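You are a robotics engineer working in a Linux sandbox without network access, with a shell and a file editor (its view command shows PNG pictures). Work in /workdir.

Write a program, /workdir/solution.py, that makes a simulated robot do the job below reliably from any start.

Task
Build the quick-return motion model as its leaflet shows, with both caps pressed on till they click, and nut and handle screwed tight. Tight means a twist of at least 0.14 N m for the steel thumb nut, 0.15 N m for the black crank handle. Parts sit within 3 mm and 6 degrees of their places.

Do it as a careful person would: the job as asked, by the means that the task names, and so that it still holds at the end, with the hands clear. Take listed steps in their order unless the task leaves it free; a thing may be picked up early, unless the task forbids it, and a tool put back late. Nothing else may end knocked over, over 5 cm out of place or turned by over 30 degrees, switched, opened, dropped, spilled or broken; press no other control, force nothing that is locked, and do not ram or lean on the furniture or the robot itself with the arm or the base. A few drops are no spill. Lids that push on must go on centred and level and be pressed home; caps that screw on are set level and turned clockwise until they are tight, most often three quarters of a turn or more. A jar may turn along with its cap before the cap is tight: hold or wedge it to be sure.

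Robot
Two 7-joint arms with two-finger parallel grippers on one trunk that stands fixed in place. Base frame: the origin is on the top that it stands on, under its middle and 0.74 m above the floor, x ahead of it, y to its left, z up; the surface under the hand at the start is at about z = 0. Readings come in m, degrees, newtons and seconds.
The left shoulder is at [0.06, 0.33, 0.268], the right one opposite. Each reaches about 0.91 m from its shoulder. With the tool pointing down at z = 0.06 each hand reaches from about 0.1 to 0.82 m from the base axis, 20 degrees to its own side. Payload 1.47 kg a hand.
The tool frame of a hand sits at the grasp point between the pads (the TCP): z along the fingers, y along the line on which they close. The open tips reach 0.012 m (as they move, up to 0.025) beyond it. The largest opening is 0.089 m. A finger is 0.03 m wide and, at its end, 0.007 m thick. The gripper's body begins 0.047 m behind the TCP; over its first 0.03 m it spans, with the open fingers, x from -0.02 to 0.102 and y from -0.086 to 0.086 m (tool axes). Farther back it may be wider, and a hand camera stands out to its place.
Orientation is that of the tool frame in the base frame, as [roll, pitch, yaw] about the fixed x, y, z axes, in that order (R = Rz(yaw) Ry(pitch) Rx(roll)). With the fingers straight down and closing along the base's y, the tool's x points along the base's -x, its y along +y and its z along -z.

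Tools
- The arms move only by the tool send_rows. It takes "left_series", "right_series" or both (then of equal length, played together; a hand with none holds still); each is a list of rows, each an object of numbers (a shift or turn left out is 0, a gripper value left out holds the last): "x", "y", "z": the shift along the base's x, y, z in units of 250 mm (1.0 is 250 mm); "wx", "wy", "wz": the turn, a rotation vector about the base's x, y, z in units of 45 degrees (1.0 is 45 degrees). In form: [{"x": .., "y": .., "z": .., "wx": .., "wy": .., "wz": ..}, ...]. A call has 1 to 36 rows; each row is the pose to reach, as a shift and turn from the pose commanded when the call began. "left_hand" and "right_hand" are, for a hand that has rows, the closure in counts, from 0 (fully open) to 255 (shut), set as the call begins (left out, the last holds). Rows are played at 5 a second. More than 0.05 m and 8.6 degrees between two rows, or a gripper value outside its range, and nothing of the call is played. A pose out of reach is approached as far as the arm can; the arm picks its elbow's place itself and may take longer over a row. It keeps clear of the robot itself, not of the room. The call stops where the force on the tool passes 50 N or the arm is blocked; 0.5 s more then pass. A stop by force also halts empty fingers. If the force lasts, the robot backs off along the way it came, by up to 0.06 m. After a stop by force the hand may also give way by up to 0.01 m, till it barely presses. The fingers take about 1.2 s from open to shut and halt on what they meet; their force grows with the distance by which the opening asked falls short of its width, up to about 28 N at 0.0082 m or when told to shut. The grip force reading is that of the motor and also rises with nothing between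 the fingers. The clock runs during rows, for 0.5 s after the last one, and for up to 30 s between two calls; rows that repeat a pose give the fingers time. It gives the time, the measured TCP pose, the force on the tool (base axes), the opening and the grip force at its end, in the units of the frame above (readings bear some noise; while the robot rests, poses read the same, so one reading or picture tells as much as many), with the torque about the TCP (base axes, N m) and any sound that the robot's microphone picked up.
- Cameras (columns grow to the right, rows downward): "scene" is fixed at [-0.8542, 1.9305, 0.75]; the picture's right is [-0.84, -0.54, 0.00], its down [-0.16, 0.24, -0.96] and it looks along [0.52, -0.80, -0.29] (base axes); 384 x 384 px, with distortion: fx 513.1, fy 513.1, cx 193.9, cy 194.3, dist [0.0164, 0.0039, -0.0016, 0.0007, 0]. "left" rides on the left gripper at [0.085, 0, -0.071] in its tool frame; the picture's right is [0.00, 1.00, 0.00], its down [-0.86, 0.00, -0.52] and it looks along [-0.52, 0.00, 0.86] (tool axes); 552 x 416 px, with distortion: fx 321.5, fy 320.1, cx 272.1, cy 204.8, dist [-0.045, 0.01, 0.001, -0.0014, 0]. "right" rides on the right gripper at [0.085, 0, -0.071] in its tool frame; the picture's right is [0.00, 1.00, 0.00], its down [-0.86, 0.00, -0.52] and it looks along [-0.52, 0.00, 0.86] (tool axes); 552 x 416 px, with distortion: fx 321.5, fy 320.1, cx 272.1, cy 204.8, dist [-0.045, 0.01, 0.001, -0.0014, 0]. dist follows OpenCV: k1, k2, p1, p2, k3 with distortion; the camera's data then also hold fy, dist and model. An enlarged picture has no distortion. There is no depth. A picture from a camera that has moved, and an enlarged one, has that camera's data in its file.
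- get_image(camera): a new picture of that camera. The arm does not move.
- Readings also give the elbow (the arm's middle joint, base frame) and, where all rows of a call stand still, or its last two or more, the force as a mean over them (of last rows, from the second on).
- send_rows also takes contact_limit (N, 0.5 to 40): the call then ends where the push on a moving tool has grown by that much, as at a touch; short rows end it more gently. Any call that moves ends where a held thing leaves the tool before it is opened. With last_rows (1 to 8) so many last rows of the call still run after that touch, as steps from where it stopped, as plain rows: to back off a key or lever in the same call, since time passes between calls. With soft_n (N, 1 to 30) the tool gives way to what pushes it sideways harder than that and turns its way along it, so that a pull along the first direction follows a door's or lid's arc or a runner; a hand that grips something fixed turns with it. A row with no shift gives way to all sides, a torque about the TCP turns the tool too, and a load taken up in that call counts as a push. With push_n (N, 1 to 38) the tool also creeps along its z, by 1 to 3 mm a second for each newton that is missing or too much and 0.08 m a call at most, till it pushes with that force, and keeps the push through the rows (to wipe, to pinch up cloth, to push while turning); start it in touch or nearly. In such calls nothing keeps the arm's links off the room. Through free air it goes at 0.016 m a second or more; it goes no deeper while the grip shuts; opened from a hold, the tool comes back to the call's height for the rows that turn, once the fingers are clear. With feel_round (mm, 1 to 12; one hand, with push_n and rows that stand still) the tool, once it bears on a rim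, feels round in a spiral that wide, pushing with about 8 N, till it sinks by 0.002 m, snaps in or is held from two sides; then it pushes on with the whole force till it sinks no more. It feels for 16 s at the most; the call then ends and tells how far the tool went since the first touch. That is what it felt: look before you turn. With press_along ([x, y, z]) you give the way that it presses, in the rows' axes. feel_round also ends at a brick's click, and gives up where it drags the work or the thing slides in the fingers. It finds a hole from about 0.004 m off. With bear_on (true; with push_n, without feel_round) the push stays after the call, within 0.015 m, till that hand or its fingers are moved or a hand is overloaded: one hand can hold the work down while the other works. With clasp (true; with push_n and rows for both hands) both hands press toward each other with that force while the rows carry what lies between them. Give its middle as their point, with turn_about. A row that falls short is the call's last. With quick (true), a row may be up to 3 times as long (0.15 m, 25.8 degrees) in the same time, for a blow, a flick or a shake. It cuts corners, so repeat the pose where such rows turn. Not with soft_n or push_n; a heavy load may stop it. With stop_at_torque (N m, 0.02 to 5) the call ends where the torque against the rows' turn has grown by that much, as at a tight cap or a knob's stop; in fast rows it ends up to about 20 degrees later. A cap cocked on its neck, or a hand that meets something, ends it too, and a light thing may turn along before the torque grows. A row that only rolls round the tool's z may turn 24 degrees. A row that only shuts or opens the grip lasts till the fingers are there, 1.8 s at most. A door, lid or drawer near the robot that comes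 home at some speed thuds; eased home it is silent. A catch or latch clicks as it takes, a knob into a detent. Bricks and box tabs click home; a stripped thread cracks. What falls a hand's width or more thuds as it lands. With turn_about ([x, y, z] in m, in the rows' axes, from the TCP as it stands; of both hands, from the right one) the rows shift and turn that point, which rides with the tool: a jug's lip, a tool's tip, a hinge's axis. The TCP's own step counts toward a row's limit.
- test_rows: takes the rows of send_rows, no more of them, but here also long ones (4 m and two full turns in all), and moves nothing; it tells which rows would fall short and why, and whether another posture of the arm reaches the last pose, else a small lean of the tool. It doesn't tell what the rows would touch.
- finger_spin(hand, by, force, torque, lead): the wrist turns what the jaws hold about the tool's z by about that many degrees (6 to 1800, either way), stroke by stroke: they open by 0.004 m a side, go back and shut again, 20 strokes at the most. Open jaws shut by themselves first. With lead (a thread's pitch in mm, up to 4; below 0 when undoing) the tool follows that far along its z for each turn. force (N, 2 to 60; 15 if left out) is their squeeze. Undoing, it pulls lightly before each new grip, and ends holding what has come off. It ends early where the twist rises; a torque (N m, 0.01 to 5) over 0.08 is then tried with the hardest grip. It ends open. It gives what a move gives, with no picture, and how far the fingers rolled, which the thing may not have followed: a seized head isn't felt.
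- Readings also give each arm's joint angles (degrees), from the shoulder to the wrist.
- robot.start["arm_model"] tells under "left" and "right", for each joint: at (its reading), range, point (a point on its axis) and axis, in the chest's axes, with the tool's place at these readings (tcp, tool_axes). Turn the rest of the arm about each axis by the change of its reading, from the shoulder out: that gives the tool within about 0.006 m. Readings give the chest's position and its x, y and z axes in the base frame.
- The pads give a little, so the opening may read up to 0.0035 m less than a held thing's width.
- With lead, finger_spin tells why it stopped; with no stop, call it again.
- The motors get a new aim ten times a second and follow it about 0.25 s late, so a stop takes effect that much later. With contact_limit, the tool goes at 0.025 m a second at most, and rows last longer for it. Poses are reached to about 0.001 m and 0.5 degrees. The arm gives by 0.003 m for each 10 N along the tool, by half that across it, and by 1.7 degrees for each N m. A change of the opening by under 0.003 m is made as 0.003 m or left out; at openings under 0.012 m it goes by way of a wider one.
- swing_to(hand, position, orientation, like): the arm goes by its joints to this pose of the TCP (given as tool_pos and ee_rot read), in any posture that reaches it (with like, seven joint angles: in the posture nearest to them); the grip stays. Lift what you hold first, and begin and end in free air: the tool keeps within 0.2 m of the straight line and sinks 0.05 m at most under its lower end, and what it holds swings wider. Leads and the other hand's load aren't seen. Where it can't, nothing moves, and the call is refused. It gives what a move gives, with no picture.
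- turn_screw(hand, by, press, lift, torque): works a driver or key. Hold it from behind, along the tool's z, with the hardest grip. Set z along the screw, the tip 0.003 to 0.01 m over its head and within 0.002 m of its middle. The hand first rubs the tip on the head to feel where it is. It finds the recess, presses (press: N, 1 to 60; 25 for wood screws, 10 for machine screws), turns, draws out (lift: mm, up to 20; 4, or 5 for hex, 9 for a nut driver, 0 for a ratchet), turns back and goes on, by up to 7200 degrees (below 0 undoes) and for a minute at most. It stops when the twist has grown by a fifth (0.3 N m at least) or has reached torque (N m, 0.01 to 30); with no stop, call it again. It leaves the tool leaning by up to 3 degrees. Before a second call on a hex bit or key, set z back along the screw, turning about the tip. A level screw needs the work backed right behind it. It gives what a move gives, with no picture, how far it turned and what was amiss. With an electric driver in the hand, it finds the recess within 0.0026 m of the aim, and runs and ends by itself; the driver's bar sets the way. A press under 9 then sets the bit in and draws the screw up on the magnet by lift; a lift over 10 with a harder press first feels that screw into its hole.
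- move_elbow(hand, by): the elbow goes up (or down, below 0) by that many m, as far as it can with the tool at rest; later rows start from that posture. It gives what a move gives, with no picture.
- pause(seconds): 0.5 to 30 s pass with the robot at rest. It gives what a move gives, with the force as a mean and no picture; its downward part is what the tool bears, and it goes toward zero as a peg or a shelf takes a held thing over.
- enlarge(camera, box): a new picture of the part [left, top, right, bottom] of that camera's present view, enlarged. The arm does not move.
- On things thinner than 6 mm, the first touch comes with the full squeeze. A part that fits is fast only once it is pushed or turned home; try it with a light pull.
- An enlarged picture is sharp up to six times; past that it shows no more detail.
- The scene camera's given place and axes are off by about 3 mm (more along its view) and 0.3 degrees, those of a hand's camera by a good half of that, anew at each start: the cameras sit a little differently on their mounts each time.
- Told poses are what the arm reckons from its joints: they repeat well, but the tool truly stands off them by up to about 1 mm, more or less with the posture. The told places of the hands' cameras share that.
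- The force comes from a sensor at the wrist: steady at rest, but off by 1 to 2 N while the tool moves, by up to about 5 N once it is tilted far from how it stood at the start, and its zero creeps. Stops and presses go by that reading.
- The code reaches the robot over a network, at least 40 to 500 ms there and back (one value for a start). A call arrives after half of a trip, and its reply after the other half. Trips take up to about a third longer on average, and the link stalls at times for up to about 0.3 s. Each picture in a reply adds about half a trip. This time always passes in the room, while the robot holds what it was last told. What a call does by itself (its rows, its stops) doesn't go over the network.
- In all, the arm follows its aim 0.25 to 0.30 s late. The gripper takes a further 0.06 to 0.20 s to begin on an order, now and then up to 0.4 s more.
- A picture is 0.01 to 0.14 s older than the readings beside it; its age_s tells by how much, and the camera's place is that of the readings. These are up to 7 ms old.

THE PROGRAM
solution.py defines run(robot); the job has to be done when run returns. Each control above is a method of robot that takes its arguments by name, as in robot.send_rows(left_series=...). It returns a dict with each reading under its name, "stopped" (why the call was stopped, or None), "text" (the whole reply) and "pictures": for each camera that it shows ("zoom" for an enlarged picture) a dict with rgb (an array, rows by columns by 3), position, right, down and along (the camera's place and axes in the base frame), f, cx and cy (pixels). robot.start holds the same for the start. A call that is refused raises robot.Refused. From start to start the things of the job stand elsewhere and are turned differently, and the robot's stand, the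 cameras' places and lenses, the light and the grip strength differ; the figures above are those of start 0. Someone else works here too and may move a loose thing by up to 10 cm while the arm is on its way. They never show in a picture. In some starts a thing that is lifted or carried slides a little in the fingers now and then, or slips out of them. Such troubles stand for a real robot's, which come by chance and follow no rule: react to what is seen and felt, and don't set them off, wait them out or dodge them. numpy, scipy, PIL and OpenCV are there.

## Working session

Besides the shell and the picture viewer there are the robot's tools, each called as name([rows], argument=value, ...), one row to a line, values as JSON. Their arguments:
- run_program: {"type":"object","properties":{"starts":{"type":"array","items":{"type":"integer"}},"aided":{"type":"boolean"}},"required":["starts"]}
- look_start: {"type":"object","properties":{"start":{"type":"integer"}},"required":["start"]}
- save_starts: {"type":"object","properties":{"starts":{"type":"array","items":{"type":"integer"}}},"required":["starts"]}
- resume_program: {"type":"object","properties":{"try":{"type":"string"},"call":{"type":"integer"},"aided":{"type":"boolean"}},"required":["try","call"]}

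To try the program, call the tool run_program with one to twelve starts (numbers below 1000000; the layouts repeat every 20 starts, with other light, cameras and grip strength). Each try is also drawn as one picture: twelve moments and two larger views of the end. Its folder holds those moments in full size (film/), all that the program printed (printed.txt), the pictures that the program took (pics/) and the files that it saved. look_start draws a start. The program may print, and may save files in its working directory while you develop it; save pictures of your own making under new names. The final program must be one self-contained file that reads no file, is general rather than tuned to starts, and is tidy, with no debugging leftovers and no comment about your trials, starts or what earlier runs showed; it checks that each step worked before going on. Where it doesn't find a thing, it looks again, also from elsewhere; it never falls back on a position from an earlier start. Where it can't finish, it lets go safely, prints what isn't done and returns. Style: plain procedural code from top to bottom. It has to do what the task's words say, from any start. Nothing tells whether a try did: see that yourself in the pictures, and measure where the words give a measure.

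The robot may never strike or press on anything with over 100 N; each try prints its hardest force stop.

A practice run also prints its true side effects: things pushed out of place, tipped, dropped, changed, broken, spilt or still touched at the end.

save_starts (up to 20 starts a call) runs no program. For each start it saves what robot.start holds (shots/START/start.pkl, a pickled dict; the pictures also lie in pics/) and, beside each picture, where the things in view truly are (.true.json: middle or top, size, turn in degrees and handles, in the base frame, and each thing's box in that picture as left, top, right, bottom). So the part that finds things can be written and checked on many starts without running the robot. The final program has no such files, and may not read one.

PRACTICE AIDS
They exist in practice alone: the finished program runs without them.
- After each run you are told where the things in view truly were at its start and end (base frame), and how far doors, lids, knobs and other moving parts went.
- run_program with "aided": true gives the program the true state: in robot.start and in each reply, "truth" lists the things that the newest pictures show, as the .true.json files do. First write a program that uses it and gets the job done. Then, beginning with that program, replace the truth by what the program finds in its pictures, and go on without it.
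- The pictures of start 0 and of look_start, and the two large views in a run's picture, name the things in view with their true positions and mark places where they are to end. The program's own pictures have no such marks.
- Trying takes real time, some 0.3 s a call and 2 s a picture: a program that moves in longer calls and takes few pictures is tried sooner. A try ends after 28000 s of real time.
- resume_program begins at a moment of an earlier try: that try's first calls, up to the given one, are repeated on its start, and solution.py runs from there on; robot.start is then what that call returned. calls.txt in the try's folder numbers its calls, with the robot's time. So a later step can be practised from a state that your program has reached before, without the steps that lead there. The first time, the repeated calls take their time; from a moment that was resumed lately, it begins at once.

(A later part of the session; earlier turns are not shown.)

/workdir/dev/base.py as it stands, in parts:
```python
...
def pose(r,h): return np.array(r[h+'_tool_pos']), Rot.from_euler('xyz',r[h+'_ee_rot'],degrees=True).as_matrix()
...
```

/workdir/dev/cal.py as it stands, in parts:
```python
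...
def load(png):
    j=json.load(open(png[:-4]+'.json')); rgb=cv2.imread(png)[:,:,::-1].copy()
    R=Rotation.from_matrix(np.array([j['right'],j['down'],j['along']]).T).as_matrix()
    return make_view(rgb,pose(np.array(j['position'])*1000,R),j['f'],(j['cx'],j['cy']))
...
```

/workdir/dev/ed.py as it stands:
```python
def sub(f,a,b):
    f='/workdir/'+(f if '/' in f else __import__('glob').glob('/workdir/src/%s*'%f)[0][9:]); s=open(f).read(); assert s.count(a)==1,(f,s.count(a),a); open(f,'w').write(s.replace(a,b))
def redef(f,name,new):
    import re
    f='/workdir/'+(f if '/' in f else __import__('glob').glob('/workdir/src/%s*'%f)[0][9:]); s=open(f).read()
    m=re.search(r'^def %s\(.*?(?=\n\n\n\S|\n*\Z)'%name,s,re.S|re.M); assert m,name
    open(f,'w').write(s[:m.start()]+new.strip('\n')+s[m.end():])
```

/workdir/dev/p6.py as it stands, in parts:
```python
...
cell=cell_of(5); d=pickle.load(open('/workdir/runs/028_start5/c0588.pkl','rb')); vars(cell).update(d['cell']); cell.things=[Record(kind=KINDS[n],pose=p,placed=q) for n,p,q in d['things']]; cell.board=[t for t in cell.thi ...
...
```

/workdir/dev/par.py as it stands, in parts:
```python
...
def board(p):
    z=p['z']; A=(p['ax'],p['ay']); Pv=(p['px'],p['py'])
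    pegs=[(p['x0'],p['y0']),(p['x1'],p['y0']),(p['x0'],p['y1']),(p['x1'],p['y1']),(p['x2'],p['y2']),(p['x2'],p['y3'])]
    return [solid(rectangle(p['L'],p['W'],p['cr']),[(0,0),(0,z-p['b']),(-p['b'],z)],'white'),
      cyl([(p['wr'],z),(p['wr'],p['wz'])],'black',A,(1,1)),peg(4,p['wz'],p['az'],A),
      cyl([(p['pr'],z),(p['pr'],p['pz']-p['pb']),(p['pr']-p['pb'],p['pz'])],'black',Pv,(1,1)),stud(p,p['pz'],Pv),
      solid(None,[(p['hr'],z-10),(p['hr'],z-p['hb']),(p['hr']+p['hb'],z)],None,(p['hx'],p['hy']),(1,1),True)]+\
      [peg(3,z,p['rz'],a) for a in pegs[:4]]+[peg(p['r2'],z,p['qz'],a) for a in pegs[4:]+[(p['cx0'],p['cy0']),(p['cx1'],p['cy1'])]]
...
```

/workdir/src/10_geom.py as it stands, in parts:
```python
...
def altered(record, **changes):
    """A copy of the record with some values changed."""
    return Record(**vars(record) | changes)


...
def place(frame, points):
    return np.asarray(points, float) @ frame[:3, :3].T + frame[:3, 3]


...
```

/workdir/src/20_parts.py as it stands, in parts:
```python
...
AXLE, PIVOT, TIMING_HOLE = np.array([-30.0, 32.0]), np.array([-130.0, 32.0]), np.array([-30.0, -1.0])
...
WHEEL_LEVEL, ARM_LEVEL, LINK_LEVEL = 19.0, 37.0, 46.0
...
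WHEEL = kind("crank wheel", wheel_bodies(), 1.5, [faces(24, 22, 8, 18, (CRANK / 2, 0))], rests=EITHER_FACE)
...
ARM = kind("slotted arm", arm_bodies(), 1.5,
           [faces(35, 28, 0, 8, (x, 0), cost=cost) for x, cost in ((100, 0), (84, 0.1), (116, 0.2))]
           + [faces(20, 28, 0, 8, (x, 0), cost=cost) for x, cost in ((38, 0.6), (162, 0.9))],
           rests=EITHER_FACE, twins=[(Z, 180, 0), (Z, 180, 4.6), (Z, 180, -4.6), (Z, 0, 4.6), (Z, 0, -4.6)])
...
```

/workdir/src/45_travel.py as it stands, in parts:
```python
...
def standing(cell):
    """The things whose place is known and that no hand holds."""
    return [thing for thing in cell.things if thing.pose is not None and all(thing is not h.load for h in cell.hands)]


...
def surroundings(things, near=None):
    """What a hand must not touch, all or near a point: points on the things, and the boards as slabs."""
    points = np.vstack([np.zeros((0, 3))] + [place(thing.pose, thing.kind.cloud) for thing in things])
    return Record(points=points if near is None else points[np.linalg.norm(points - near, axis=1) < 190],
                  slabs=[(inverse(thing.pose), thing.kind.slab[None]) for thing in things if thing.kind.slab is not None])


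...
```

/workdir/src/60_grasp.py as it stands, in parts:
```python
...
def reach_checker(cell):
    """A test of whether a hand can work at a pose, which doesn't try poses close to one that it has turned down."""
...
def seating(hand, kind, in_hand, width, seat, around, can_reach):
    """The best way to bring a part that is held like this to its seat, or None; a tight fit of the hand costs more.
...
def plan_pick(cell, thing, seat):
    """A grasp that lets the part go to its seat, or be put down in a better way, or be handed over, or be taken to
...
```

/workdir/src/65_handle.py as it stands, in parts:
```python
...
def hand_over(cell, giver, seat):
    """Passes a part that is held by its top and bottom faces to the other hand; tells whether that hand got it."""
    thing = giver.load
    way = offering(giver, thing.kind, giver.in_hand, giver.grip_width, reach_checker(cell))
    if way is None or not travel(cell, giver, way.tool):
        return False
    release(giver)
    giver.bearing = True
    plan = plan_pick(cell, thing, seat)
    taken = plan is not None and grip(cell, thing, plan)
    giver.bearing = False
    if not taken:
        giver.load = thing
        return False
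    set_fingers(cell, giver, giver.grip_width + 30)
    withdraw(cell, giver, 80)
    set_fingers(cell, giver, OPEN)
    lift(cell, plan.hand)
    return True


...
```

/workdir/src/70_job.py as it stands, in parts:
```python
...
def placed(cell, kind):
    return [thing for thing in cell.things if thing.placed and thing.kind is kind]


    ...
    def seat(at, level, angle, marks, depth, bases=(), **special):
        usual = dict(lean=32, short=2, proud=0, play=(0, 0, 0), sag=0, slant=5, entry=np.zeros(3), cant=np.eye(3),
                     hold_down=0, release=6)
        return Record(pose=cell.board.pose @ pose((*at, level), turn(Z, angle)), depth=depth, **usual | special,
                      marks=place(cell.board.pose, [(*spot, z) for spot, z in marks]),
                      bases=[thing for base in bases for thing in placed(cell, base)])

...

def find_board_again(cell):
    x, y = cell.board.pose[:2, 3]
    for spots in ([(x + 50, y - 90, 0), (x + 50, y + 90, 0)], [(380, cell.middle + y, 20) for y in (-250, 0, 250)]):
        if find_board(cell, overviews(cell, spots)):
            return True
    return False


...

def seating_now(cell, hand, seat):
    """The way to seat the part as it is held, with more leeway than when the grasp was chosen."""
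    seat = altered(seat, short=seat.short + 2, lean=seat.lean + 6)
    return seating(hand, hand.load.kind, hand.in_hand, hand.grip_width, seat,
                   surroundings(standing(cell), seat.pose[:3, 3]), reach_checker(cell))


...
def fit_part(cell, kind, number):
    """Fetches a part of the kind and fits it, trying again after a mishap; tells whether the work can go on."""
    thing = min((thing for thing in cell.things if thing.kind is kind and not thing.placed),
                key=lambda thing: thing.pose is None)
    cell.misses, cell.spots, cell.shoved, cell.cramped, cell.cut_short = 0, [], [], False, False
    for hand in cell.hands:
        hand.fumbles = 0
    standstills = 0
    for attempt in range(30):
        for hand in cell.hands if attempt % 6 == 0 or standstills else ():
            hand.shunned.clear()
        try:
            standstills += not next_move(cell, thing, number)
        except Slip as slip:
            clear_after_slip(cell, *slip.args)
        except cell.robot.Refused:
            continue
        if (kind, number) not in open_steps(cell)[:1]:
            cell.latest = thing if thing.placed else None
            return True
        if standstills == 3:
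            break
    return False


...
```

```bash
cd /workdir; cat dev/ed.py; cat dev/build.sh; cat > /tmp/e.py <<'E'
exec(open('/workdir/dev/ed.py').read())
sub('70','''def find_board_again(cell):''','''def true_up(cell):
    """Notes the wheel and the slotted arm as on their axles, from which their fits may have drifted."""
    for kind, at, level in ((WHEEL, AXLE, WHEEL_LEVEL), (ARM, PIVOT, ARM_LEVEL)):
        for thing in placed(cell, kind):
            thing.pose = pose(place(cell.board.pose, (*at, level)), thing.pose[:3, :3])


def find_board_again(cell):''')
sub('70','''    standstills = 0
    for attempt in range(30):
''','''    standstills = 0
    for attempt in range(30):
        true_up(cell)
''')
E
python3 /tmp/e.py; cat dev/t_log.py
```

```text
def sub(f,a,b):
    f='/workdir/'+(f if '/' in f else __import__('glob').glob('/workdir/src/%s*'%f)[0][9:]); s=open(f).read(); assert s.count(a)==1,(f,s.count(a),a); open(f,'w').write(s.replace(a,b))
def redef(f,name,new):
    import re
    f='/workdir/'+(f if '/' in f else __import__('glob').glob('/workdir/src/%s*'%f)[0][9:]); s=open(f).read()
    m=re.search(r'^def %s\(.*?(?=\n\n\n\S|\n*\Z)'%name,s,re.S|re.M); assert m,name
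    open(f,'w').write(s[:m.start()]+new.strip('\n')+s[m.end():])
#!/bin/bash
cd /workdir; cat src/*.py "$@" > solution.py; python3 -m py_compile solution.py && wc -l solution.py

# ---- dev only
import pickle,time,sys,os,traceback
np.set_printoptions(precision=1,suppress=True,linewidth=200)
DEV=Record(n=0,calls=0,truth={},cell=None,t=0.0,pics=0,stop=None,depth=0,only=None,at=None)
TN={'motion board':BOARD,'parts board':TRAY,'blue crank wheel':WHEEL,'orange timing pin':PIN,'yellow slotted arm':ARM,'brass slide block':BLOCK,'guide rail':RAIL,'green ram':RAM,'black link':LINK,'curved red arrow':CURVED_ARROW,'double red arrow':DOUBLE_ARROW,'white push cap':CAP,'steel thumb nut':NUT,'black crank handle':HANDLE}
KINDS={k.name:k for k in list(TN.values())+[REST,HOLDER]}
LOG=open('log.txt','w',buffering=1)
def say(*a): print('%4d %4.0f'%(DEV.calls,DEV.t),*a,file=LOG)
class Spy:
    def __init__(s,r): s.r=r; s.start=r.start; s.Refused=r.Refused
    def __getattr__(s,n):
        f=getattr(s.r,n)
        def g(**k):
            try: r=f(**k)
            except s.Refused as e: say('   REFUSED',n,str(e)[:200]); raise
            DEV.calls+=1; DEV.t=r.get('time',DEV.t); DEV.last=r
            if 'truth' in r:
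                ts=r['truth']; DEV.truth=ts['things'] if isinstance(ts,dict) else ts
            extra={x:r[x] for x in r if x.split('_')[0] not in ('left','right','chest') and 'joints allow' not in x and x not in ('time','text','pictures','truth','stopped','chest position','chest axes','head pan, tilt')}
            hp=(extra.get('hardest press of base, trunk or arm so far'),extra.get('stops so far'))
            if getattr(DEV,'hp',(None,None))==hp: extra.pop('hardest press of base, trunk or arm so far',0); extra.pop('stops so far',0)
            DEV.hp=hp
            if (r.get('stopped') or extra or n=='finger_spin' or 'push_n' in k) and n!='enlarge':
                h=k.get('hand') or ('left' if 'left_series' in k else 'right')
                say('   .',n,{x:v for x,v in k.items() if 'series' not in x and x not in ('like','position','orientation','press_along','soft_n','bear_on')},'|',(r.get('stopped') or '').replace('the force on the tool changed by as much as was asked','TOUCH').split('; the commanded')[0].replace('stopped in ','')[:160],{x:str(v)[:200] for x,v in extra.items() if not x.startswith('stopped')},'at',np.array(r[h+'_tool_pos'])*1000,'F',r[h+'_contact_force'],'M',r[h+'_moment'],'w %.1f'%(r[h+'_gripper_width']*1000),'rot',r[h+'_ee_rot'],r[h+'_joint angles'] if any('leant' in x for x in r) else '')
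                if n=='finger_spin': say('     ',[l for l in r['text'].split('\n') if not l.startswith(('left_','right_','chest','time','head'))])
            return r
        return g
def true_err(kind,frame):
    p=place(frame,kind.model.centre); tr=[t for t in DEV.truth if TN.get(t['name']) is kind]
    if not tr: return 'tilt %.0f'%tilt_of(frame)
    t=min(tr,key=lambda t:np.linalg.norm(np.array(t['centre'])*1000-p))
    return 'err %s tilt %.0f/%s'%(p-np.array(t['centre'])*1000,tilt_of(frame),t.get('tilt'))
def snap(name,views,items,others=()):
    ims=[]
    for v in views:
        k=min(1.5,620/v.rgb.shape[1]); im=cv2.resize(np.clip(v.rgb[:,:,::-1].astype(np.float32)*(0.75+0.25*v.free[...,None]),0,255).astype(np.uint8),None,fx=k,fy=k,interpolation=cv2.INTER_AREA)
        for m,T in items:
            i,o=edges_in_view(m,T,v,others,3000); px=(project(v,place(T,m.edge[i]))[0]+.5)*k-.5
            for p,q in zip(px,o): cv2.circle(im,(int(p[0]*16),int(p[1]*16)),11,(0,0,255) if q else (0,255,0),-1,cv2.LINE_AA,4)
        ims.append(im)
    if ims:
        H=max(i.shape[0] for i in ims); cv2.imwrite('s%04d_%s.jpg'%(DEV.calls,name.replace(' ','_')),np.hstack([cv2.copyMakeBorder(i,0,H-i.shape[0],0,4,0) for i in ims]))
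def keep(name,views,**k):
    pickle.dump(dict(views=[dict(jpg=cv2.imencode('.png',np.clip(v.rgb.astype(np.float32)*0.7,0,255).astype(np.uint8))[1],camera=v.camera,focal=v.focal,centre=v.centre,free=cv2.imencode('.png',v.free)[1],distance=v.distance) for v in views],truth=DEV.truth,**k),open('k%04d_%s.pkl'%(DEV.calls,name.replace(' ','_')),'wb'))
def state_of(cell): return [(t.kind.name,None if t.pose is None else t.pose.copy(),t.placed) for t in cell.things]
def wrap(name):
    def deco(w):
        f=globals()[name]; globals()[name]=lambda *a,**k:w(f,*a,**k)
    return deco
@wrap('photograph')
def _(f,*a):
    v=f(*a); DEV.views=getattr(DEV,'views',[])[-1:]+[v]; return v
@wrap('support')
def _(f,*a):
    DEV.fit=f(*a); return DEV.fit
@wrap('take_stock')
def _(f,cell):
    t=time.process_time(); r=f(cell); say('stock',r,'cpu %.0f'%(time.process_time()-t),'board',cell.board.pose[:3,3],'%.1f'%heading(cell.board.pose[:3,0]),'leaf',cell.leaflet[:2,3],[h.mount[:3,3]-LENS for h in cell.hands])
    return r
@wrap('find_leaflet')
def _(f,views,*a):
    keep('survey',views); return f(views,*a)
@wrap('inspect')
def _(f,cell,thing):
    t=time.process_time(); st=state_of(cell); r=f(cell,thing); fit=support(thing.kind.model,thing.pose,DEV.views)
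    say(' inspect',thing.kind.name,r,middle_of(thing),'s%.2f'%fit.score,true_err(thing.kind,thing.pose),'cpu %.1f'%(time.process_time()-t))
    snap('insp_'+thing.kind.name,DEV.views,[(thing.kind.model,thing.pose)]); keep('insp_'+thing.kind.name,DEV.views,state=st,index=cell.things.index(thing),pose=thing.pose); return r
@wrap('plan_pick')
def _(f,cell,thing,seat):
    t=time.process_time(); p=f(cell,thing,seat)
    say(' plan',None if p is None else '%s cost %.2f open +%d pitch %.0f lean %.0f yaw %.0f at %s'%(p.hand.name,p.cost,p.opening-p.width,lean_of(p.frame),lean_of(thing.pose@p.frame),heading((thing.pose@p.frame)[:3,0]),place(p.frame,(0,0,finger_tip(p.width)))),'cpu %.1f'%(time.process_time()-t)); return p
@wrap('grip')
def _(f,cell,thing,plan):
    r=f(cell,thing,plan); say(' grip',r,'w %.1f/%.1f'%(plan.hand.width,plan.width)); return r
@wrap('measure_load')
def _(f,cell,hand):
    old=getattr(hand,'in_hand',None); t=time.process_time(); r=f(cell,hand)
    if True:
        k=hand.load.kind; v=DEV.views[-1]
        say('  load e%.2f'%support(k.model,hand.in_hand,[v]).edges,'d',(place(hand.in_hand,k.model.centre)-place(old,k.model.centre)).round(2).tolist(),Rotation.from_matrix(hand.in_hand[:3,:3]@old[:3,:3].T).as_rotvec(degrees=True),true_err(k,hand.tool@hand.in_hand),'cpu %.1f'%(time.process_time()-t))
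        snap('load_'+k.name,[v],[(k.model,hand.in_hand)]); keep('load_'+k.name,[v],kind=k.name,old=old,pose=hand.in_hand,width=hand.width,tool=hand.tool)
    else: say('  LOST')
    return r
@wrap('refit_assembly')
def _(f,cell,bases,views):
    old={t:t.pose for t in [cell.board]+bases}; t0=time.process_time(); st=state_of(cell); r=f(cell,bases,views); pl=[(t.kind.model,t.pose) for t in cell.things if t.placed]
    say('  seat',r,*['%s e%.2f d%s'%(t.kind.name[-5:],support(t.kind.model,t.pose,views,[o for o in pl if o[1] is not t.pose]).edges,middle_of(t)-place(old[t],t.kind.model.centre)) for t in old],'cpu %.1f'%(time.process_time()-t0))
    snap('seat',views,[(t.kind.model,t.pose) for t in old],pl); keep('seat',views,state=st,bases=[cell.things.index(b) for b in bases]); return r
@wrap('advance')
def _(f,cell,hand,*a):
    r=f(cell,hand,*a); say('  advance left %.1f'%r,'F',hand.force,'off',(hand.tool[:2,3]-a[0][:2,3]).round(2).tolist()); return r
@wrap('travel')
def _(f,cell,hand,goal,*a):
    n=len(hand.shunned); r=f(cell,hand,goal,*a)
    if not r and len(hand.shunned)>n: say('  TRAVEL FAILED',hand.name,hand.tool[:3,3],'->',goal[:3,3],'lean %.0f yaw %.0f'%(lean_of(goal),heading(goal[:3,0])))
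    return r
@wrap('check_seated')
def _(f,cell,hand,thing,seat):
    r=f(cell,hand,thing,seat); say(' seated',r,'e%.2f'%DEV.fit.edges,'d',middle_of(thing)-place(seat.pose,thing.kind.model.centre),'truth vs seat',true_err(thing.kind,seat.pose))
    snap('seated_'+thing.kind.name,DEV.views,[(thing.kind.model,thing.pose)]); keep('seated_'+thing.kind.name,DEV.views,state=state_of(cell),index=cell.things.index(thing),seat=seat.pose); return r
@wrap('put_down')
def _(f,cell,hand):
    r=f(cell,hand); say(' put_down',r,hand.tool[:3,3],'lean %.0f'%lean_of(hand.tool)); return r
@wrap('slide_on')
def _(f,cell,hand,seat,tool):
    r=f(cell,hand,seat,tool); say('  slide_on',r,'short',seat.short,'height %.1f'%(hand.tool[2,3]-tool[2,3]-seat.short),'goal z %.1f'%tool[2,3],true_err(hand.load.kind,seat.pose)); return r
def checkpoint(cell,name):
    pickle.dump(dict(things=state_of(cell),cell={k:v for k,v in vars(cell).items() if k not in ('robot','hands','things','board','latest')},hands=[{k:v for k,v in vars(h).items() if k!='load'} for h in cell.hands],calls=DEV.calls),open(name,'wb'))
def restore(cell,name):
    d=pickle.load(open(name,'rb')); vars(cell).update(d['cell']); DEV.calls=DEV.at or d['calls']
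    cell.things=[Record(kind=KINDS[n],pose=p,placed=q) for n,p,q in d['things']]; cell.board=[t for t in cell.things if t.kind is BOARD][0]
    for h,v in zip(cell.hands,d['hands']): vars(h).update(v)
@wrap('fit_part')
def _(f,cell,kind,number):
    if len(placed(cell,kind))>number: return True
    if DEV.only is not None and kind not in DEV.only: return DEV.stop is None
    checkpoint(cell,'c%04d.pkl'%DEV.calls); say('STEP',kind.name,number); r=f(cell,kind,number)
    if not r: say('FAILED',kind.name)
    return r and kind is not DEV.stop
if os.path.exists('/workdir/dev/conf.py'): exec(open('/workdir/dev/conf.py').read())
@wrap('run')
def _(f,robot):
    robot=Spy(robot); t=time.time()
    if getattr(DEV,'resume',None):
        st=robot.start; robot.start=dict(pickle.load(open('/workdir/shots/0/start.pkl','rb')),**{k:v for k,v in st.items() if k!='pictures'})
        globals()['take_stock']=lambda cell:(restore(cell,DEV.resume),take_readings(cell,st),True)[-1]
    try: f(robot)
    except Exception: say(traceback.format_exc()); print('CRASH')
    say('END real %.0f cpu %.0f rss %d'%(time.time()-t,time.process_time(),__import__('resource').getrusage(0).ru_maxrss/1000))
@wrap('adjust')
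def _(f,cell,hand,goal):
    r=f(cell,hand,goal); say('  adjust',r,'res',(hand.tool[:3,3]-goal[:3,3]).round(2).tolist(),'%.2f'%turn_size(hand.tool[:3,:3]@goal[:3,:3].T)); return r
@wrap('press_on')
def _(f,cell,hand,seat):
    r=f(cell,hand,seat); say('  press_on',r,'height %.1f'%(hand.tool[2,3]-finger_tip(0)-seat.pose[2,3]-13)); return r
@wrap('steady_arm')
def _(f,cell,hand,seat):
    r=f(cell,hand,seat); hand=other_hand(cell,hand); say('  steady',r,hand.name,'height %.1f'%(hand.tool[2,3]-finger_tip(0)-placed(cell,ARM)[0].pose[2,3]-8),hand.force); return r
@wrap('true_pose')
def _(f,cell,thing,frame,views):
    r=f(cell,thing,frame,views); say('  true_pose e%.2f'%r[1],'d',place(r[0],thing.kind.model.centre)-place(frame,thing.kind.model.centre),Rotation.from_matrix(r[0][:3,:3]@frame[:3,:3].T).as_rotvec(degrees=True),true_err(thing.kind,r[0]),'arm',[t.get('tilt') for t in DEV.truth if 'slotted' in t['name']]); return r
@wrap('screw_on')
def _(f,cell,hand,*a):
    z=hand.tool[2,3]; r=f(cell,hand,*a); say('  screw_on',r,'sank %.1f'%(z-hand.tool[2,3])); return r
for nm in ('clear_after_slip','hand_over','shove','find_board_again','locate','set_in'):
    @wrap(nm)
    def _(f,*a,nm=nm):
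        r=f(*a)
        if nm not in ('locate','set_in') or not r: say(' '+nm.upper(),r)
        return r
```

```bash
cd /workdir; cat > /tmp/e.py <<'E'
exec(open('/workdir/dev/ed.py').read())
redef('70','seating_now','''def lenient(seat):
    """The seat with more leeway for the hand."""
    return altered(seat, short=seat.short + 2, lean=seat.lean + 6)


def seating_now(cell, hand, seat):
    """The way to seat the part as it is held, with more leeway than when the grasp was chosen."""
    return seating(hand, hand.load.kind, hand.in_hand, hand.grip_width, lenient(seat),
                   surroundings(standing(cell), seat.pose[:3, 3]), reach_checker(cell))
''')
sub('70','''    plan = plan_pick(cell, thing, seat)
    if not cell.cramped''','''    plan = plan_pick(cell, thing, lenient(seat) if len(cell.spots) > 3 else seat)
    if not cell.cramped''')
E
python3 /tmp/e.py; cat src/65_handle.py; N=12 W=200 dev/odd.sh runs/051_start134 runs/051_start124 2>&1 | head -60; cat dev/odd.sh
```

```text
# ---------------------------------------------------------------- picking up and putting down

def adjust(cell, hand, goal):
    """A small, exact move by the joints."""
    joints = posture(hand, goal, hand.joints, slack=1)
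    return joints is not None and follow(cell, hand, [(goal, joints)])


def advance(cell, hand, goal, way, slow, force):
    """Goes along the way till level with the goal, the last slow mm gently, or till the force is met.

    It tells how much is left.
    """
    def left():
        return (goal[:3, 3] - hand.tool[:3, 3]) @ way

    if left() < slow + 3 or not move(cell, hand, shifted(hand.tool, (left() - slow) * way), 4, contact_limit=force)["stopped"]:
        move(cell, hand, shifted(hand.tool, left() * way), 1, contact_limit=force)
    return left()


def press(cell, hand, force, rows, **options):
    """Pushes straight down with the force for so many rows."""
    return move(cell, hand, hand.tool, rest=rows - 1, push_n=force, press_along=[0, 0, -1], **options)


def bear_down(cell, hand, force):
    """Pushes down with the finger tips and keeps the push, giving way sideways so as to drag nothing along."""
    press(cell, hand, force, 7, soft_n=1.5, bear_on=True)


def let_go(cell, hand, width):
    release(hand)
    set_fingers(cell, hand, width)


def withdraw(cell, hand, distance=HOVER):
    move(cell, hand, hand.tool @ pose((0, 0, -distance)), 12)


def lift_off(cell, hand):
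    """Raises the empty hand clear of what it has touched, and opens it."""
    if hand.bearing:
        adjust(cell, hand, shifted(hand.tool, 1.5 * Z))  # a move by the joints takes the push off without dragging
    hand.bearing = False
    move(cell, hand, shifted(hand.tool, 25 * Z), 5)
    move(cell, hand, hand.tool @ BACK, 15, width=OPEN, rest=2)


def clear_after_slip(cell, thing):
    """Frees the hands after the part has slipped out; it counts as lying where it was last held."""
    if not over_model(standing(cell), middle_of(thing)[None])[0] or middle_of(thing)[2] > 80:
        thing.pose = shifted(thing.pose, -Z * height_over_floor(standing(cell), thing.kind, thing.pose))
    for hand in cell.hands:
        if hand.tool[2, 3] < 110:
            lift_off(cell, hand)
        elif hand.width < OPEN - 5:
            set_fingers(cell, hand, OPEN)


def measure_load(cell, hand):
    """Measures from a picture how the part sits between the fingers.

    One picture tells little about distance, so a part that isn't where it was gripped is taken to have slid down.
    """
    model, width = hand.load.kind.model, round(hand.width)
    points = place(hand.in_hand, hand.load.kind.cloud[::10])
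    view = photograph(cell, hand, place(hand.tool, points[np.abs(points[:, 0]) < 80]), 8, 4.5)
    view.camera, view.covers = hand.mount, [(finger_model(width), FINGER_FRAME)]
    for box in hand_boxes(width)[2:8]:
        blank_out(view, box_corners(box), 1)
    down = unit(-hand.tool[2, :3] * (1, 0, 1))

    def fit_from(guess, reaches, shifts, turns):
        prior = belief(hand.gripped, shifts, turns, np.c_[np.cross(Y, down), Y, down])
        frame = refine(model, guess, [view], reaches, prior=prior)
        return support(model, frame, [view]).edges, frame

    merit, best = fit_from(hand.in_hand, (1.2, 0.6, 0.35, 0.25), (0.6, 0.2, 1.2), (0.7, 1.5, 0.7))
    pads = Z * (finger_tip(width) - 5)
    for drop, pitch in itertools.product((0, 2.5, 5, 9), (-12, 0, 12) if merit < 0.45 else (0,)):
        guess = shifted(turned_about(hand.gripped, pads, turn(Y, pitch)), drop * down)
        other, frame = fit_from(guess, (2.5, 1.2, 0.6, 0.35, 0.25), (0.5 + model.radius / 30, 0.3, 5), (1.5, 8, 1.5))
        if other > merit + 0.05:
            merit, best = other - 0.04, frame
    hand.in_hand = best


def grip(cell, thing, plan):
    """Closes the fingers on the part as planned; tells whether they hold it."""
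    hand, model, others = plan.hand, thing.kind.model, screens(cell, thing)
    if not travel(cell, hand, thing.pose @ plan.frame @ BACK, thing.pose @ plan.frame, plan.opening):
        return False
    points = place(thing.pose, thing.kind.cloud[::10])
    view = look(cell, hand, points[np.linalg.norm(points - hand.tool[:3, 3], axis=1) < 110], 10, 4)
    frame = refine(model, thing.pose, [view], (2.5, 1.2, 0.6, 0.3), others, belief(thing.pose, (2, 2, 0.4), (1, 1, 2)))
    if support(model, frame, [view], others).edges < 0.25:
        return False
    thing.pose, goal = frame, frame @ plan.frame
    set_fingers(cell, hand, plan.opening)
    left = advance(cell, hand, goal, goal[:3, 2], 6, 5) if adjust(cell, hand, goal @ BACK) else HOVER
    if left < 3:
        if abs(hand.force[2]) > 2.5:
            withdraw(cell, hand, 1)
        missed = place(inverse(hand.tool), goal[:3, 3]) * (1, 0, 1)
        set_fingers(cell, hand, 0)
        if -5 < hand.width - plan.width < 2:
            hand.load, hand.grip_width, hand.squeezed = thing, plan.width, hand.width
            hand.in_hand = hand.gripped = pose(missed) @ inverse(plan.frame)
            return True
        set_fingers(cell, hand, plan.opening)
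    withdraw(cell, hand)
    set_fingers(cell, hand, OPEN)
    return False


def lift(cell, hand):
    move(cell, hand, shifted(hand.tool, 25 * Z), 3)
    move(cell, hand, shifted(hand.tool, 55 * Z), 12)
    measure_load(cell, hand)


def hand_over(cell, giver, seat):
    """Passes a part that is held by its top and bottom faces to the other hand; tells whether that hand got it."""
    thing = giver.load
    way = offering(giver, thing.kind, giver.in_hand, giver.grip_width, reach_checker(cell))
    if way is None or not travel(cell, giver, way.tool):
        return False
    release(giver)
    giver.bearing = True
    plan = plan_pick(cell, thing, seat)
    taken = plan is not None and grip(cell, thing, plan)
    giver.bearing = False
    if not taken:
        giver.load = thing
        return False
    set_fingers(cell, giver, giver.grip_width + 30)
    withdraw(cell, giver, 80)
    set_fingers(cell, giver, OPEN)
    lift(cell, plan.hand)
    return True


def contacts_for(points, on_edge):
    """Where the shut finger tips can start to move these points along x: rows of (cost, place, run-up).

    They push at the side after a run-up, or, with none, drag at the top.
    """
    top, rows = points[points[:, 2] > points[:, 2].max() - 1].mean(0), []
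    for aside in (0, -9, 9):
        met = points[np.abs(points[:, 1] - aside) < 17]
        levels = np.linspace(met[:, 2].min() + 2.5, met[:, 2].max() - 3.5, 3)[2 * on_edge:]
        rows += [(abs(aside) / 3 + 2 * rise, (met[:, 0].min() - 16, aside, level), 9) for rise, level in enumerate(levels)]
        rows += [] if on_edge else [(abs(aside) / 3 + 14, top + (ahead, aside, 0.5), 0) for ahead in (0, 7)]
    return rows


def tips_at(point, axes):
    """The pose of the tool with these axes that puts the lowest edge or face of its shut finger tips at the point."""
    return pose(point - axes @ (finger_tip(0) * Z - (15.5, 7, 0) * np.sign(axes[2].round(3))), axes)


def strokes_for(cell, thing, others):
    """Strokes that take a part to where it has more room, or topple one on edge; the most promising first.

    Close to one of the robot's feet the tool may lean away from it.
    """
    centre, points = middle_of(thing) * (1, 1, 0), place(thing.pose, thing.kind.cloud[::3])
    clutter, floor, out, strokes = clutter_map(cell, others), floor_under(others, points).min(), from_feet(cell, centre), []
    on_edge = bool(abs(thing.pose[2, 2]) < 0.5 and np.ptp(points[:, 2]) > 1.4 * np.ptp(thing.kind.cloud[:, 2]))
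    leaning = [turn(np.cross(Z, out), lean) @ pointing_down(heading(out) + yaw)
               for lean in (30, 45) for yaw in (0, 90, -90) if np.linalg.norm(out) < 170]
    for angle, length in itertools.product(range(0, 360, 15), (26, 48)):
        way, upright = turn(Z, angle) @ X, [pointing_down(angle + 90), pointing_down(angle - 90)]
        now, *rooms = [clutter.query((points + run * way)[:, :2])[0].min() for run in np.linspace(0, length, 5)]
        if floor_under(others, points + length * way).max() > floor or \
                not (on_edge or (rooms[-1] > 4 and min(rooms) > min(now, 3) - 1)):
            continue
        merit = (min(rooms[-1], 25) - 10 * (min(rooms) < now - 1) + min(np.linalg.norm(out + length * way), 170)
                 + 90 * on_edge * abs(way @ thing.pose[:3, 2]) - length / 5
                 - sum(20 for spot in cell.shoved if np.linalg.norm(centre + length * way - spot) < 15))
        for cost, at, run_up in contacts_for((points - centre) @ turn(Z, angle), on_edge):
            for hand, axes in itertools.product(cell.hands, upright + leaning * (run_up == 0)):
                first = tips_at(centre + turn(Z, angle) @ at, axes)
                awkward = 5 * wrist_cost(hand, first) + 8 * (np.linalg.norm((centre - hand.points[0])[:2]) < 170)
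                strokes.append(Record(cost=cost + awkward - merit, hand=hand, first=first, way=way, run_up=run_up,
                                      last=shifted(first, (length + run_up) * way)))
    return sorted(strokes, key=lambda stroke: stroke.cost)


def shove(cell, thing):
    """Shifts a part that no grasp suits with the shut fingers; tells whether there was a way to."""
    others, can_reach = [other for other in standing(cell) if other is not thing], reach_checker(cell)
    around = surroundings(others, middle_of(thing))
    for stroke in strokes_for(cell, thing, others):
        hand, first, last = stroke.hand, stroke.first, stroke.last
        if all(hand_gap(around, between(first, last, share), 0, 1) > 1.5 for share in (0, 0.33, 0.67, 1)) \
                and can_reach(hand, first, 0) and can_reach(hand, last, 0) and travel(cell, hand, first @ BACK, first, 1):
            cell.shoved.append(middle_of(thing) * (1, 1, 0))
            set_fingers(cell, hand, 0)
            if advance(cell, hand, first, first[:3, 2], 6, 5) < 2:
                if stroke.run_up:
                    move(cell, hand, last, 1, contact_limit=6)
                else:
                    press(cell, hand, 4, 8)
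                    move(cell, hand, shifted(hand.tool, (last - first)[:3, 3]), 1, push_n=4, press_along=[0, 0, -1])
                gone = (hand.tool - first)[:3, 3] @ stroke.way - stroke.run_up
                thing.pose = shifted(thing.pose, max(gone, 0) * stroke.way)
                move(cell, hand, shifted(hand.tool, -stroke.run_up / 3 * stroke.way + Z), 3)
            lift_off(cell, hand)
            return True
    return False


def put_down(cell, hand):
    """Puts the held part down on a free spot, turned toward upright as far as the hand can; tells whether it could."""
    thing, width, can_reach = hand.load, hand.grip_width, reach_checker(cell)
    spot = free_spot(cell, thing)
    around = surroundings(standing(cell), spot)
    cell.spots.append(spot)
    for tilt in (90, 90, 180) if thing.kind is PIN else (0, 0, 0, 90, 180):
        for alike in thing.kind.alike[::len(thing.kind.alike) // 2] if thing.kind.flips else [np.eye(4)]:
            way = laying(hand, thing.kind, hand.in_hand @ alike, width, tilt, spot, around, can_reach)
            if way is not None and travel(cell, hand, shifted(way.tool, HOVER * Z), way.tool):
                advance(cell, hand, way.tool, -Z, 8, 4)
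                let_go(cell, hand, width + 12)
                move(cell, hand, shifted(hand.tool, 8 * Z), 3)
                withdraw(cell, hand)
                set_fingers(cell, hand, OPEN)
                return True
    return False
== runs/051_start134
awk: fatal: cannot open file `/workdir/runs/runs/051_start134/log.txt' for reading: No such file or directory
== runs/051_start124
awk: fatal: cannot open file `/workdir/runs/runs/051_start124/log.txt' for reading: No such file or directory
#!/bin/bash
# anomalies of runs
for r in "$@"; do echo "== $r"; awk '/STEP/{step=$0; shown=0} /False|FAILED|SLIP|SHOVE|HAND_OVER|FIND_BOARD|put_down|leant|left the tool|Traceback|Error|blocked|plan None|END/{ if(!shown){print step; shown=1}; print }' /workdir/runs/$r/log.txt | sed "s/ cpu [0-9.]*$//; s/  */ /g" | cut -c1-${W:-130} | awk '{k=$3 $4 $5 $6; if(k==last){n++} else {if(n>1)print "   (x" n ")"; n=1; print}; last=k}' | head -${N:-25}; done
```

```bash
cd /workdir; N=22 W=170 dev/odd.sh 051_start134 051_start124 051_start120 051_start129 051_start130 2>&1 | head -110; : > dev/conf.py; dev/build.sh dev/t_log.py
```

```text
== 051_start134
 68 82 inspect thumb nut False [ 520.5 -244.7 22. ] s0.04 err [ -2.5 -585.7 12. ] tilt 104/46
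 248 418 STEP guide rail 1
 254 429 plan None
 268 479 TRAVEL FAILED right [ 261.4 -276.2 322.4] -> [406. -55.1 207. ] lean 90 yaw -25
 268 479 HAND_OVER False
 270 486 TRAVEL FAILED right [ 261. -386.7 392.3] -> [469.1 215.7 114.3] lean 0 yaw -33
   (x2)
 270 486 put_down False [ 261. -386.7 392.3] lean 14
 270 486 TRAVEL FAILED right [ 261. -386.7 392.3] -> [406. -55.1 207. ] lean 90 yaw -25
 270 486 HAND_OVER False
 270 486 TRAVEL FAILED right [ 261. -386.7 392.3] -> [469.1 215.7 114.3] lean 0 yaw -33
   (x2)
 270 486 put_down False [ 261. -386.7 392.3] lean 14
 271 515 plan None
 271 515 HAND_OVER False
 281 569 put_down True [ 313.8 -355.3 122.6] lean 0
 308 622 plan None
 308 622 HAND_OVER False
 315 668 put_down True [ 314.1 -358. 89.2] lean 0
 334 706 plan None
 334 706 HAND_OVER False
 341 752 put_down True [ 314.1 -358.3 89.3] lean 0
== 051_start124
 65 46 STEP crank wheel 0
 72 103 TRAVEL FAILED left [331.3 192.3 187.3] -> [199.3 199.8 90.9] lean 8 yaw -31
 72 103 grip False w 88.7/24.0
 558 1181 STEP curved arrow 0
 594 1253 END real 3090 cpu 193 rss 458
== 051_start120
 201 430 STEP guide rail 0
 202 434 TRAVEL FAILED right [ 370.4 -150.4 259.6] -> [ 284.1 -184.2 127.6] lean 21 yaw -2
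 279 565 STEP ram 0
 284 578 TRAVEL FAILED right [ 235.4 -178. 215.4] -> [ 216. -174.2 91.4] lean 0 yaw -5
 284 578 grip False w 88.8/26.0
 291 594 grip False w 88.8/44.0
 296 603 inspect ram False [ 216.3 -173.7 29.9] s0.00 err [-9.7 69.3 -0.1] tilt 0/0
 397 800 STEP push cap 0
 419 851 put_down True [459.9 50.6 81.5] lean 0
 471 960 STEP push cap 1
 488 1001 . swing_to {'hand': 'right'} | stopped (right hand): the held thing left the tool {} at [443.9 55.4 74.1] F [-0.2, 0.6, 1.1] M [-0.07, 0.04, -0.03] w 0.0 rot [-
 490 1006 CLEAR_AFTER_SLIP None
 512 1058 put_down True [463.9 105.7 52.4] lean 65
 649 1593 STEP curved arrow 0
 682 1662 END real 3540 cpu 215 rss 473
== 051_start129
 286 494 STEP ram 0
 298 519 . send_rows {} | row 8 (right hand): the held thing left the tool {} at [ 298.3 -629.8 66.6] F [-0.3, -0.8, 0.1] M [0.14, -0.04, 0.0] w 6.1 rot [-179.8, -0.5, -1
 300 523 CLEAR_AFTER_SLIP None
 565 1250 STEP curved arrow 0
 598 1315 END real 3076 cpu 179 rss 420
== 051_start130
 130 258 STEP slotted arm 0
 150 292 . send_rows {} | row 4 (left hand): the held thing left the tool {} at [497.8 268.8 95.8] F [-0.2, -0.3, 0.1] M [0.05, 0.01, -0.03] w 0.0 rot [-176.9, 5.1, -2.3]
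 152 297 CLEAR_AFTER_SLIP None
 196 371 STEP slide block 0
 219 427 put_down True [433. -81.3 73.8] lean 35
 529 1115 STEP thumb nut 0
 544 1148 . swing_to {'hand': 'left'} | stopped (left hand): the held thing left the tool {} at [233.2 -10. 108.6] F [1.3, -0.1, 0.3] M [0.05, 0.18, 0.02] w 0.0 rot [179.
 546 1153 CLEAR_AFTER_SLIP None
 551 1162 inspect thumb nut False [233.1 -10. 22.6] s0.01 err [ 6.1 -42. 15.6] tilt 1/180
 564 1191 plan None
 573 1226 SHOVE True
 575 1232 TRAVEL FAILED left [400. 450.6 390.7] -> [161.1 75.2 119.6] lean 21 yaw -68
 597 1287 put_down True [ 458.2 -171.5 51.7] lean 65
 620 1340 put_down True [ 425.8 -130.4 74.7] lean 35
 688 1631 STEP curved arrow 0
 723 1705 END real 3549 cpu 201 rss 415
2788 solution.py
```

```bash
cd /workdir; cat dev/lg.sh; dev/lg.sh 051_start134 248 470 170 | grep -v "adjust\|advance\| \. send" | head -90
```

```text
#!/bin/bash
# lg.sh run from to : condensed log
awk -v a=$2 -v b=$3 '$1>=a && $1<=b' /workdir/runs/$1/log.txt | grep -v "adjust True" | sed "s/ cpu [0-9.]*$//; s/'contact_limit'/cl/; s/send_rows //; s/ M \[[^]]*\]//; s/  */ /g" | cut -c1-${4:-190}
 248 418 true_pose e0.51 d [-0.1 0.1 0.3] [ 0.5 -0.3 -0.1] err [-0.1 -0.3 0.4] tilt 0/0 arm [0]
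 248 418 seated True e0.36 d [-0.1 0. 0. ] truth vs seat err [ 0. -0.3 0.1] tilt 0/0
 248 418 STEP guide rail 1
 254 429 inspect guide rail True [ 174. -295.6 5.6] s0.55 err [ 0. 0.4 -0.4] tilt 90/90
 254 429 plan None
 254 429 plan right cost 2.88 open +11 pitch 90 lean 15 yaw 95 at [48.3 1. 7. ]
 262 465 grip True w 14.0/14.0
 265 469 load e0.64 d [-0.11, -0.11, -0.15] [-0. 0.2 0.2] err [ 0.3 0.2 -0. ] tilt 90/90
 265 469 REFUSED swing_to it found no way there; nothing moved
 266 473 REFUSED swing_to it found no way there; nothing moved
 266 473 REFUSED swing_to it found no way there; nothing moved
 266 473 REFUSED swing_to it found no way there; nothing moved
 267 476 REFUSED swing_to it found no way there; nothing moved
 267 476 REFUSED swing_to it found no way there; nothing moved
 267 476 REFUSED swing_to it found no way there; nothing moved
 268 479 REFUSED swing_to it found no way there; nothing moved
 268 479 TRAVEL FAILED right [ 261.4 -276.2 322.4] -> [406. -55.1 207. ] lean 90 yaw -25
 268 479 HAND_OVER False
 269 482 REFUSED swing_to it found no way there; nothing moved
 269 482 REFUSED swing_to it found no way there; nothing moved
 269 482 REFUSED swing_to it found no way there; nothing moved
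 269 482 REFUSED swing_to it found no way there; nothing moved
 269 482 REFUSED swing_to it found no way there; nothing moved
 270 486 REFUSED swing_to it found no way there; nothing moved
 270 486 REFUSED swing_to it found no way there; nothing moved
 270 486 REFUSED swing_to it found no way there; nothing moved
 270 486 REFUSED swing_to it found no way there; nothing moved
 270 486 REFUSED swing_to it found no way there; nothing moved
 270 486 REFUSED swing_to it found no way there; nothing moved
 270 486 REFUSED swing_to it found no way there; nothing moved
 270 486 REFUSED swing_to it found no way there; nothing moved
 270 486 REFUSED swing_to it found no way there; nothing moved
 270 486 REFUSED swing_to it found no way there; nothing moved
 270 486 REFUSED swing_to it found no way there; nothing moved
 270 486 REFUSED swing_to it found no way there; nothing moved
 270 486 REFUSED swing_to it found no way there; nothing moved
 270 486 TRAVEL FAILED right [ 261. -386.7 392.3] -> [469.1 215.7 114.3] lean 0 yaw -33
 270 486 REFUSED swing_to it found no way there; nothing moved
 270 486 REFUSED swing_to it found no way there; nothing moved
 270 486 REFUSED swing_to it found no way there; nothing moved
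 270 486 REFUSED swing_to it found no way there; nothing moved
 270 486 REFUSED swing_to it found no way there; nothing moved
 270 486 REFUSED swing_to it found no way there; nothing moved
 270 486 REFUSED swing_to it found no way there; nothing moved
 270 486 REFUSED swing_to it found no way there; nothing moved
 270 486 REFUSED swing_to it found no way there; nothing moved
 270 486 REFUSED swing_to it found no way there; nothing moved
 270 486 REFUSED swing_to it found no way there; nothing moved
 270 486 REFUSED swing_to it found no way there; nothing moved
 270 486 REFUSED swing_to it found no way there; nothing moved
 270 486 REFUSED swing_to it found no way there; nothing moved
 270 486 REFUSED swing_to it found no way there; nothing moved
 270 486 REFUSED swing_to it found no way there; nothing moved
 270 486 REFUSED swing_to it found no way there; nothing moved
 270 486 REFUSED swing_to it found no way there; nothing moved
 270 486 TRAVEL FAILED right [ 261. -386.7 392.3] -> [390.9 266.7 114.5] lean 0 yaw 147
 270 486 put_down False [ 261. -386.7 392.3] lean 14
 270 486 REFUSED swing_to it found no way there; nothing moved
 270 486 REFUSED swing_to it found no way there; nothing moved
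 270 486 REFUSED swing_to it found no way there; nothing moved
 270 486 REFUSED swing_to it found no way there; nothing moved
 270 486 REFUSED swing_to it found no way there; nothing moved
 270 486 REFUSED swing_to it found no way there; nothing moved
 270 486 REFUSED swing_to it found no way there; nothing moved
 270 486 REFUSED swing_to it found no way there; nothing moved
 270 486 REFUSED swing_to it found no way there; nothing moved
 270 486 REFUSED swing_to it found no way there; nothing moved
 270 486 REFUSED swing_to it found no way there; nothing moved
 270 486 REFUSED swing_to it found no way there; nothing moved
 270 486 TRAVEL FAILED right [ 261. -386.7 392.3] -> [406. -55.1 207. ] lean 90 yaw -25
 270 486 HAND_OVER False
 270 486 REFUSED swing_to it found no way there; nothing moved
 270 486 REFUSED swing_to it found no way there; nothing moved
 270 486 REFUSED swing_to it found no way there; nothing moved
 270 486 REFUSED swing_to it found no way there; nothing moved
 270 486 REFUSED swing_to it found no way there; nothing moved
 270 486 REFUSED swing_to it found no way there; nothing moved
 270 486 TRAVEL FAILED right [ 261. -386.7 392.3] -> [469.1 215.7 114.3] lean 0 yaw -33
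 270 486 REFUSED swing_to it found no way there; nothing moved
 270 486 REFUSED swing_to it found no way there; nothing moved
 270 486 REFUSED swing_to it found no way there; nothing moved
 270 486 REFUSED swing_to it found no way there; nothing moved
 270 486 REFUSED swing_to it found no way there; nothing moved
 270 486 REFUSED swing_to it found no way there; nothing moved
 270 486 TRAVEL FAILED right [ 261. -386.7 392.3] -> [390.9 266.7 114.5] lean 0 yaw 147
 270 486 put_down False [ 261. -386.7 392.3] lean 14
 271 515 plan None
 271 515 HAND_OVER False
 271 515 REFUSED swing_to it found no way there; nothing moved
 271 515 REFUSED swing_to it found no way there; nothing moved
```

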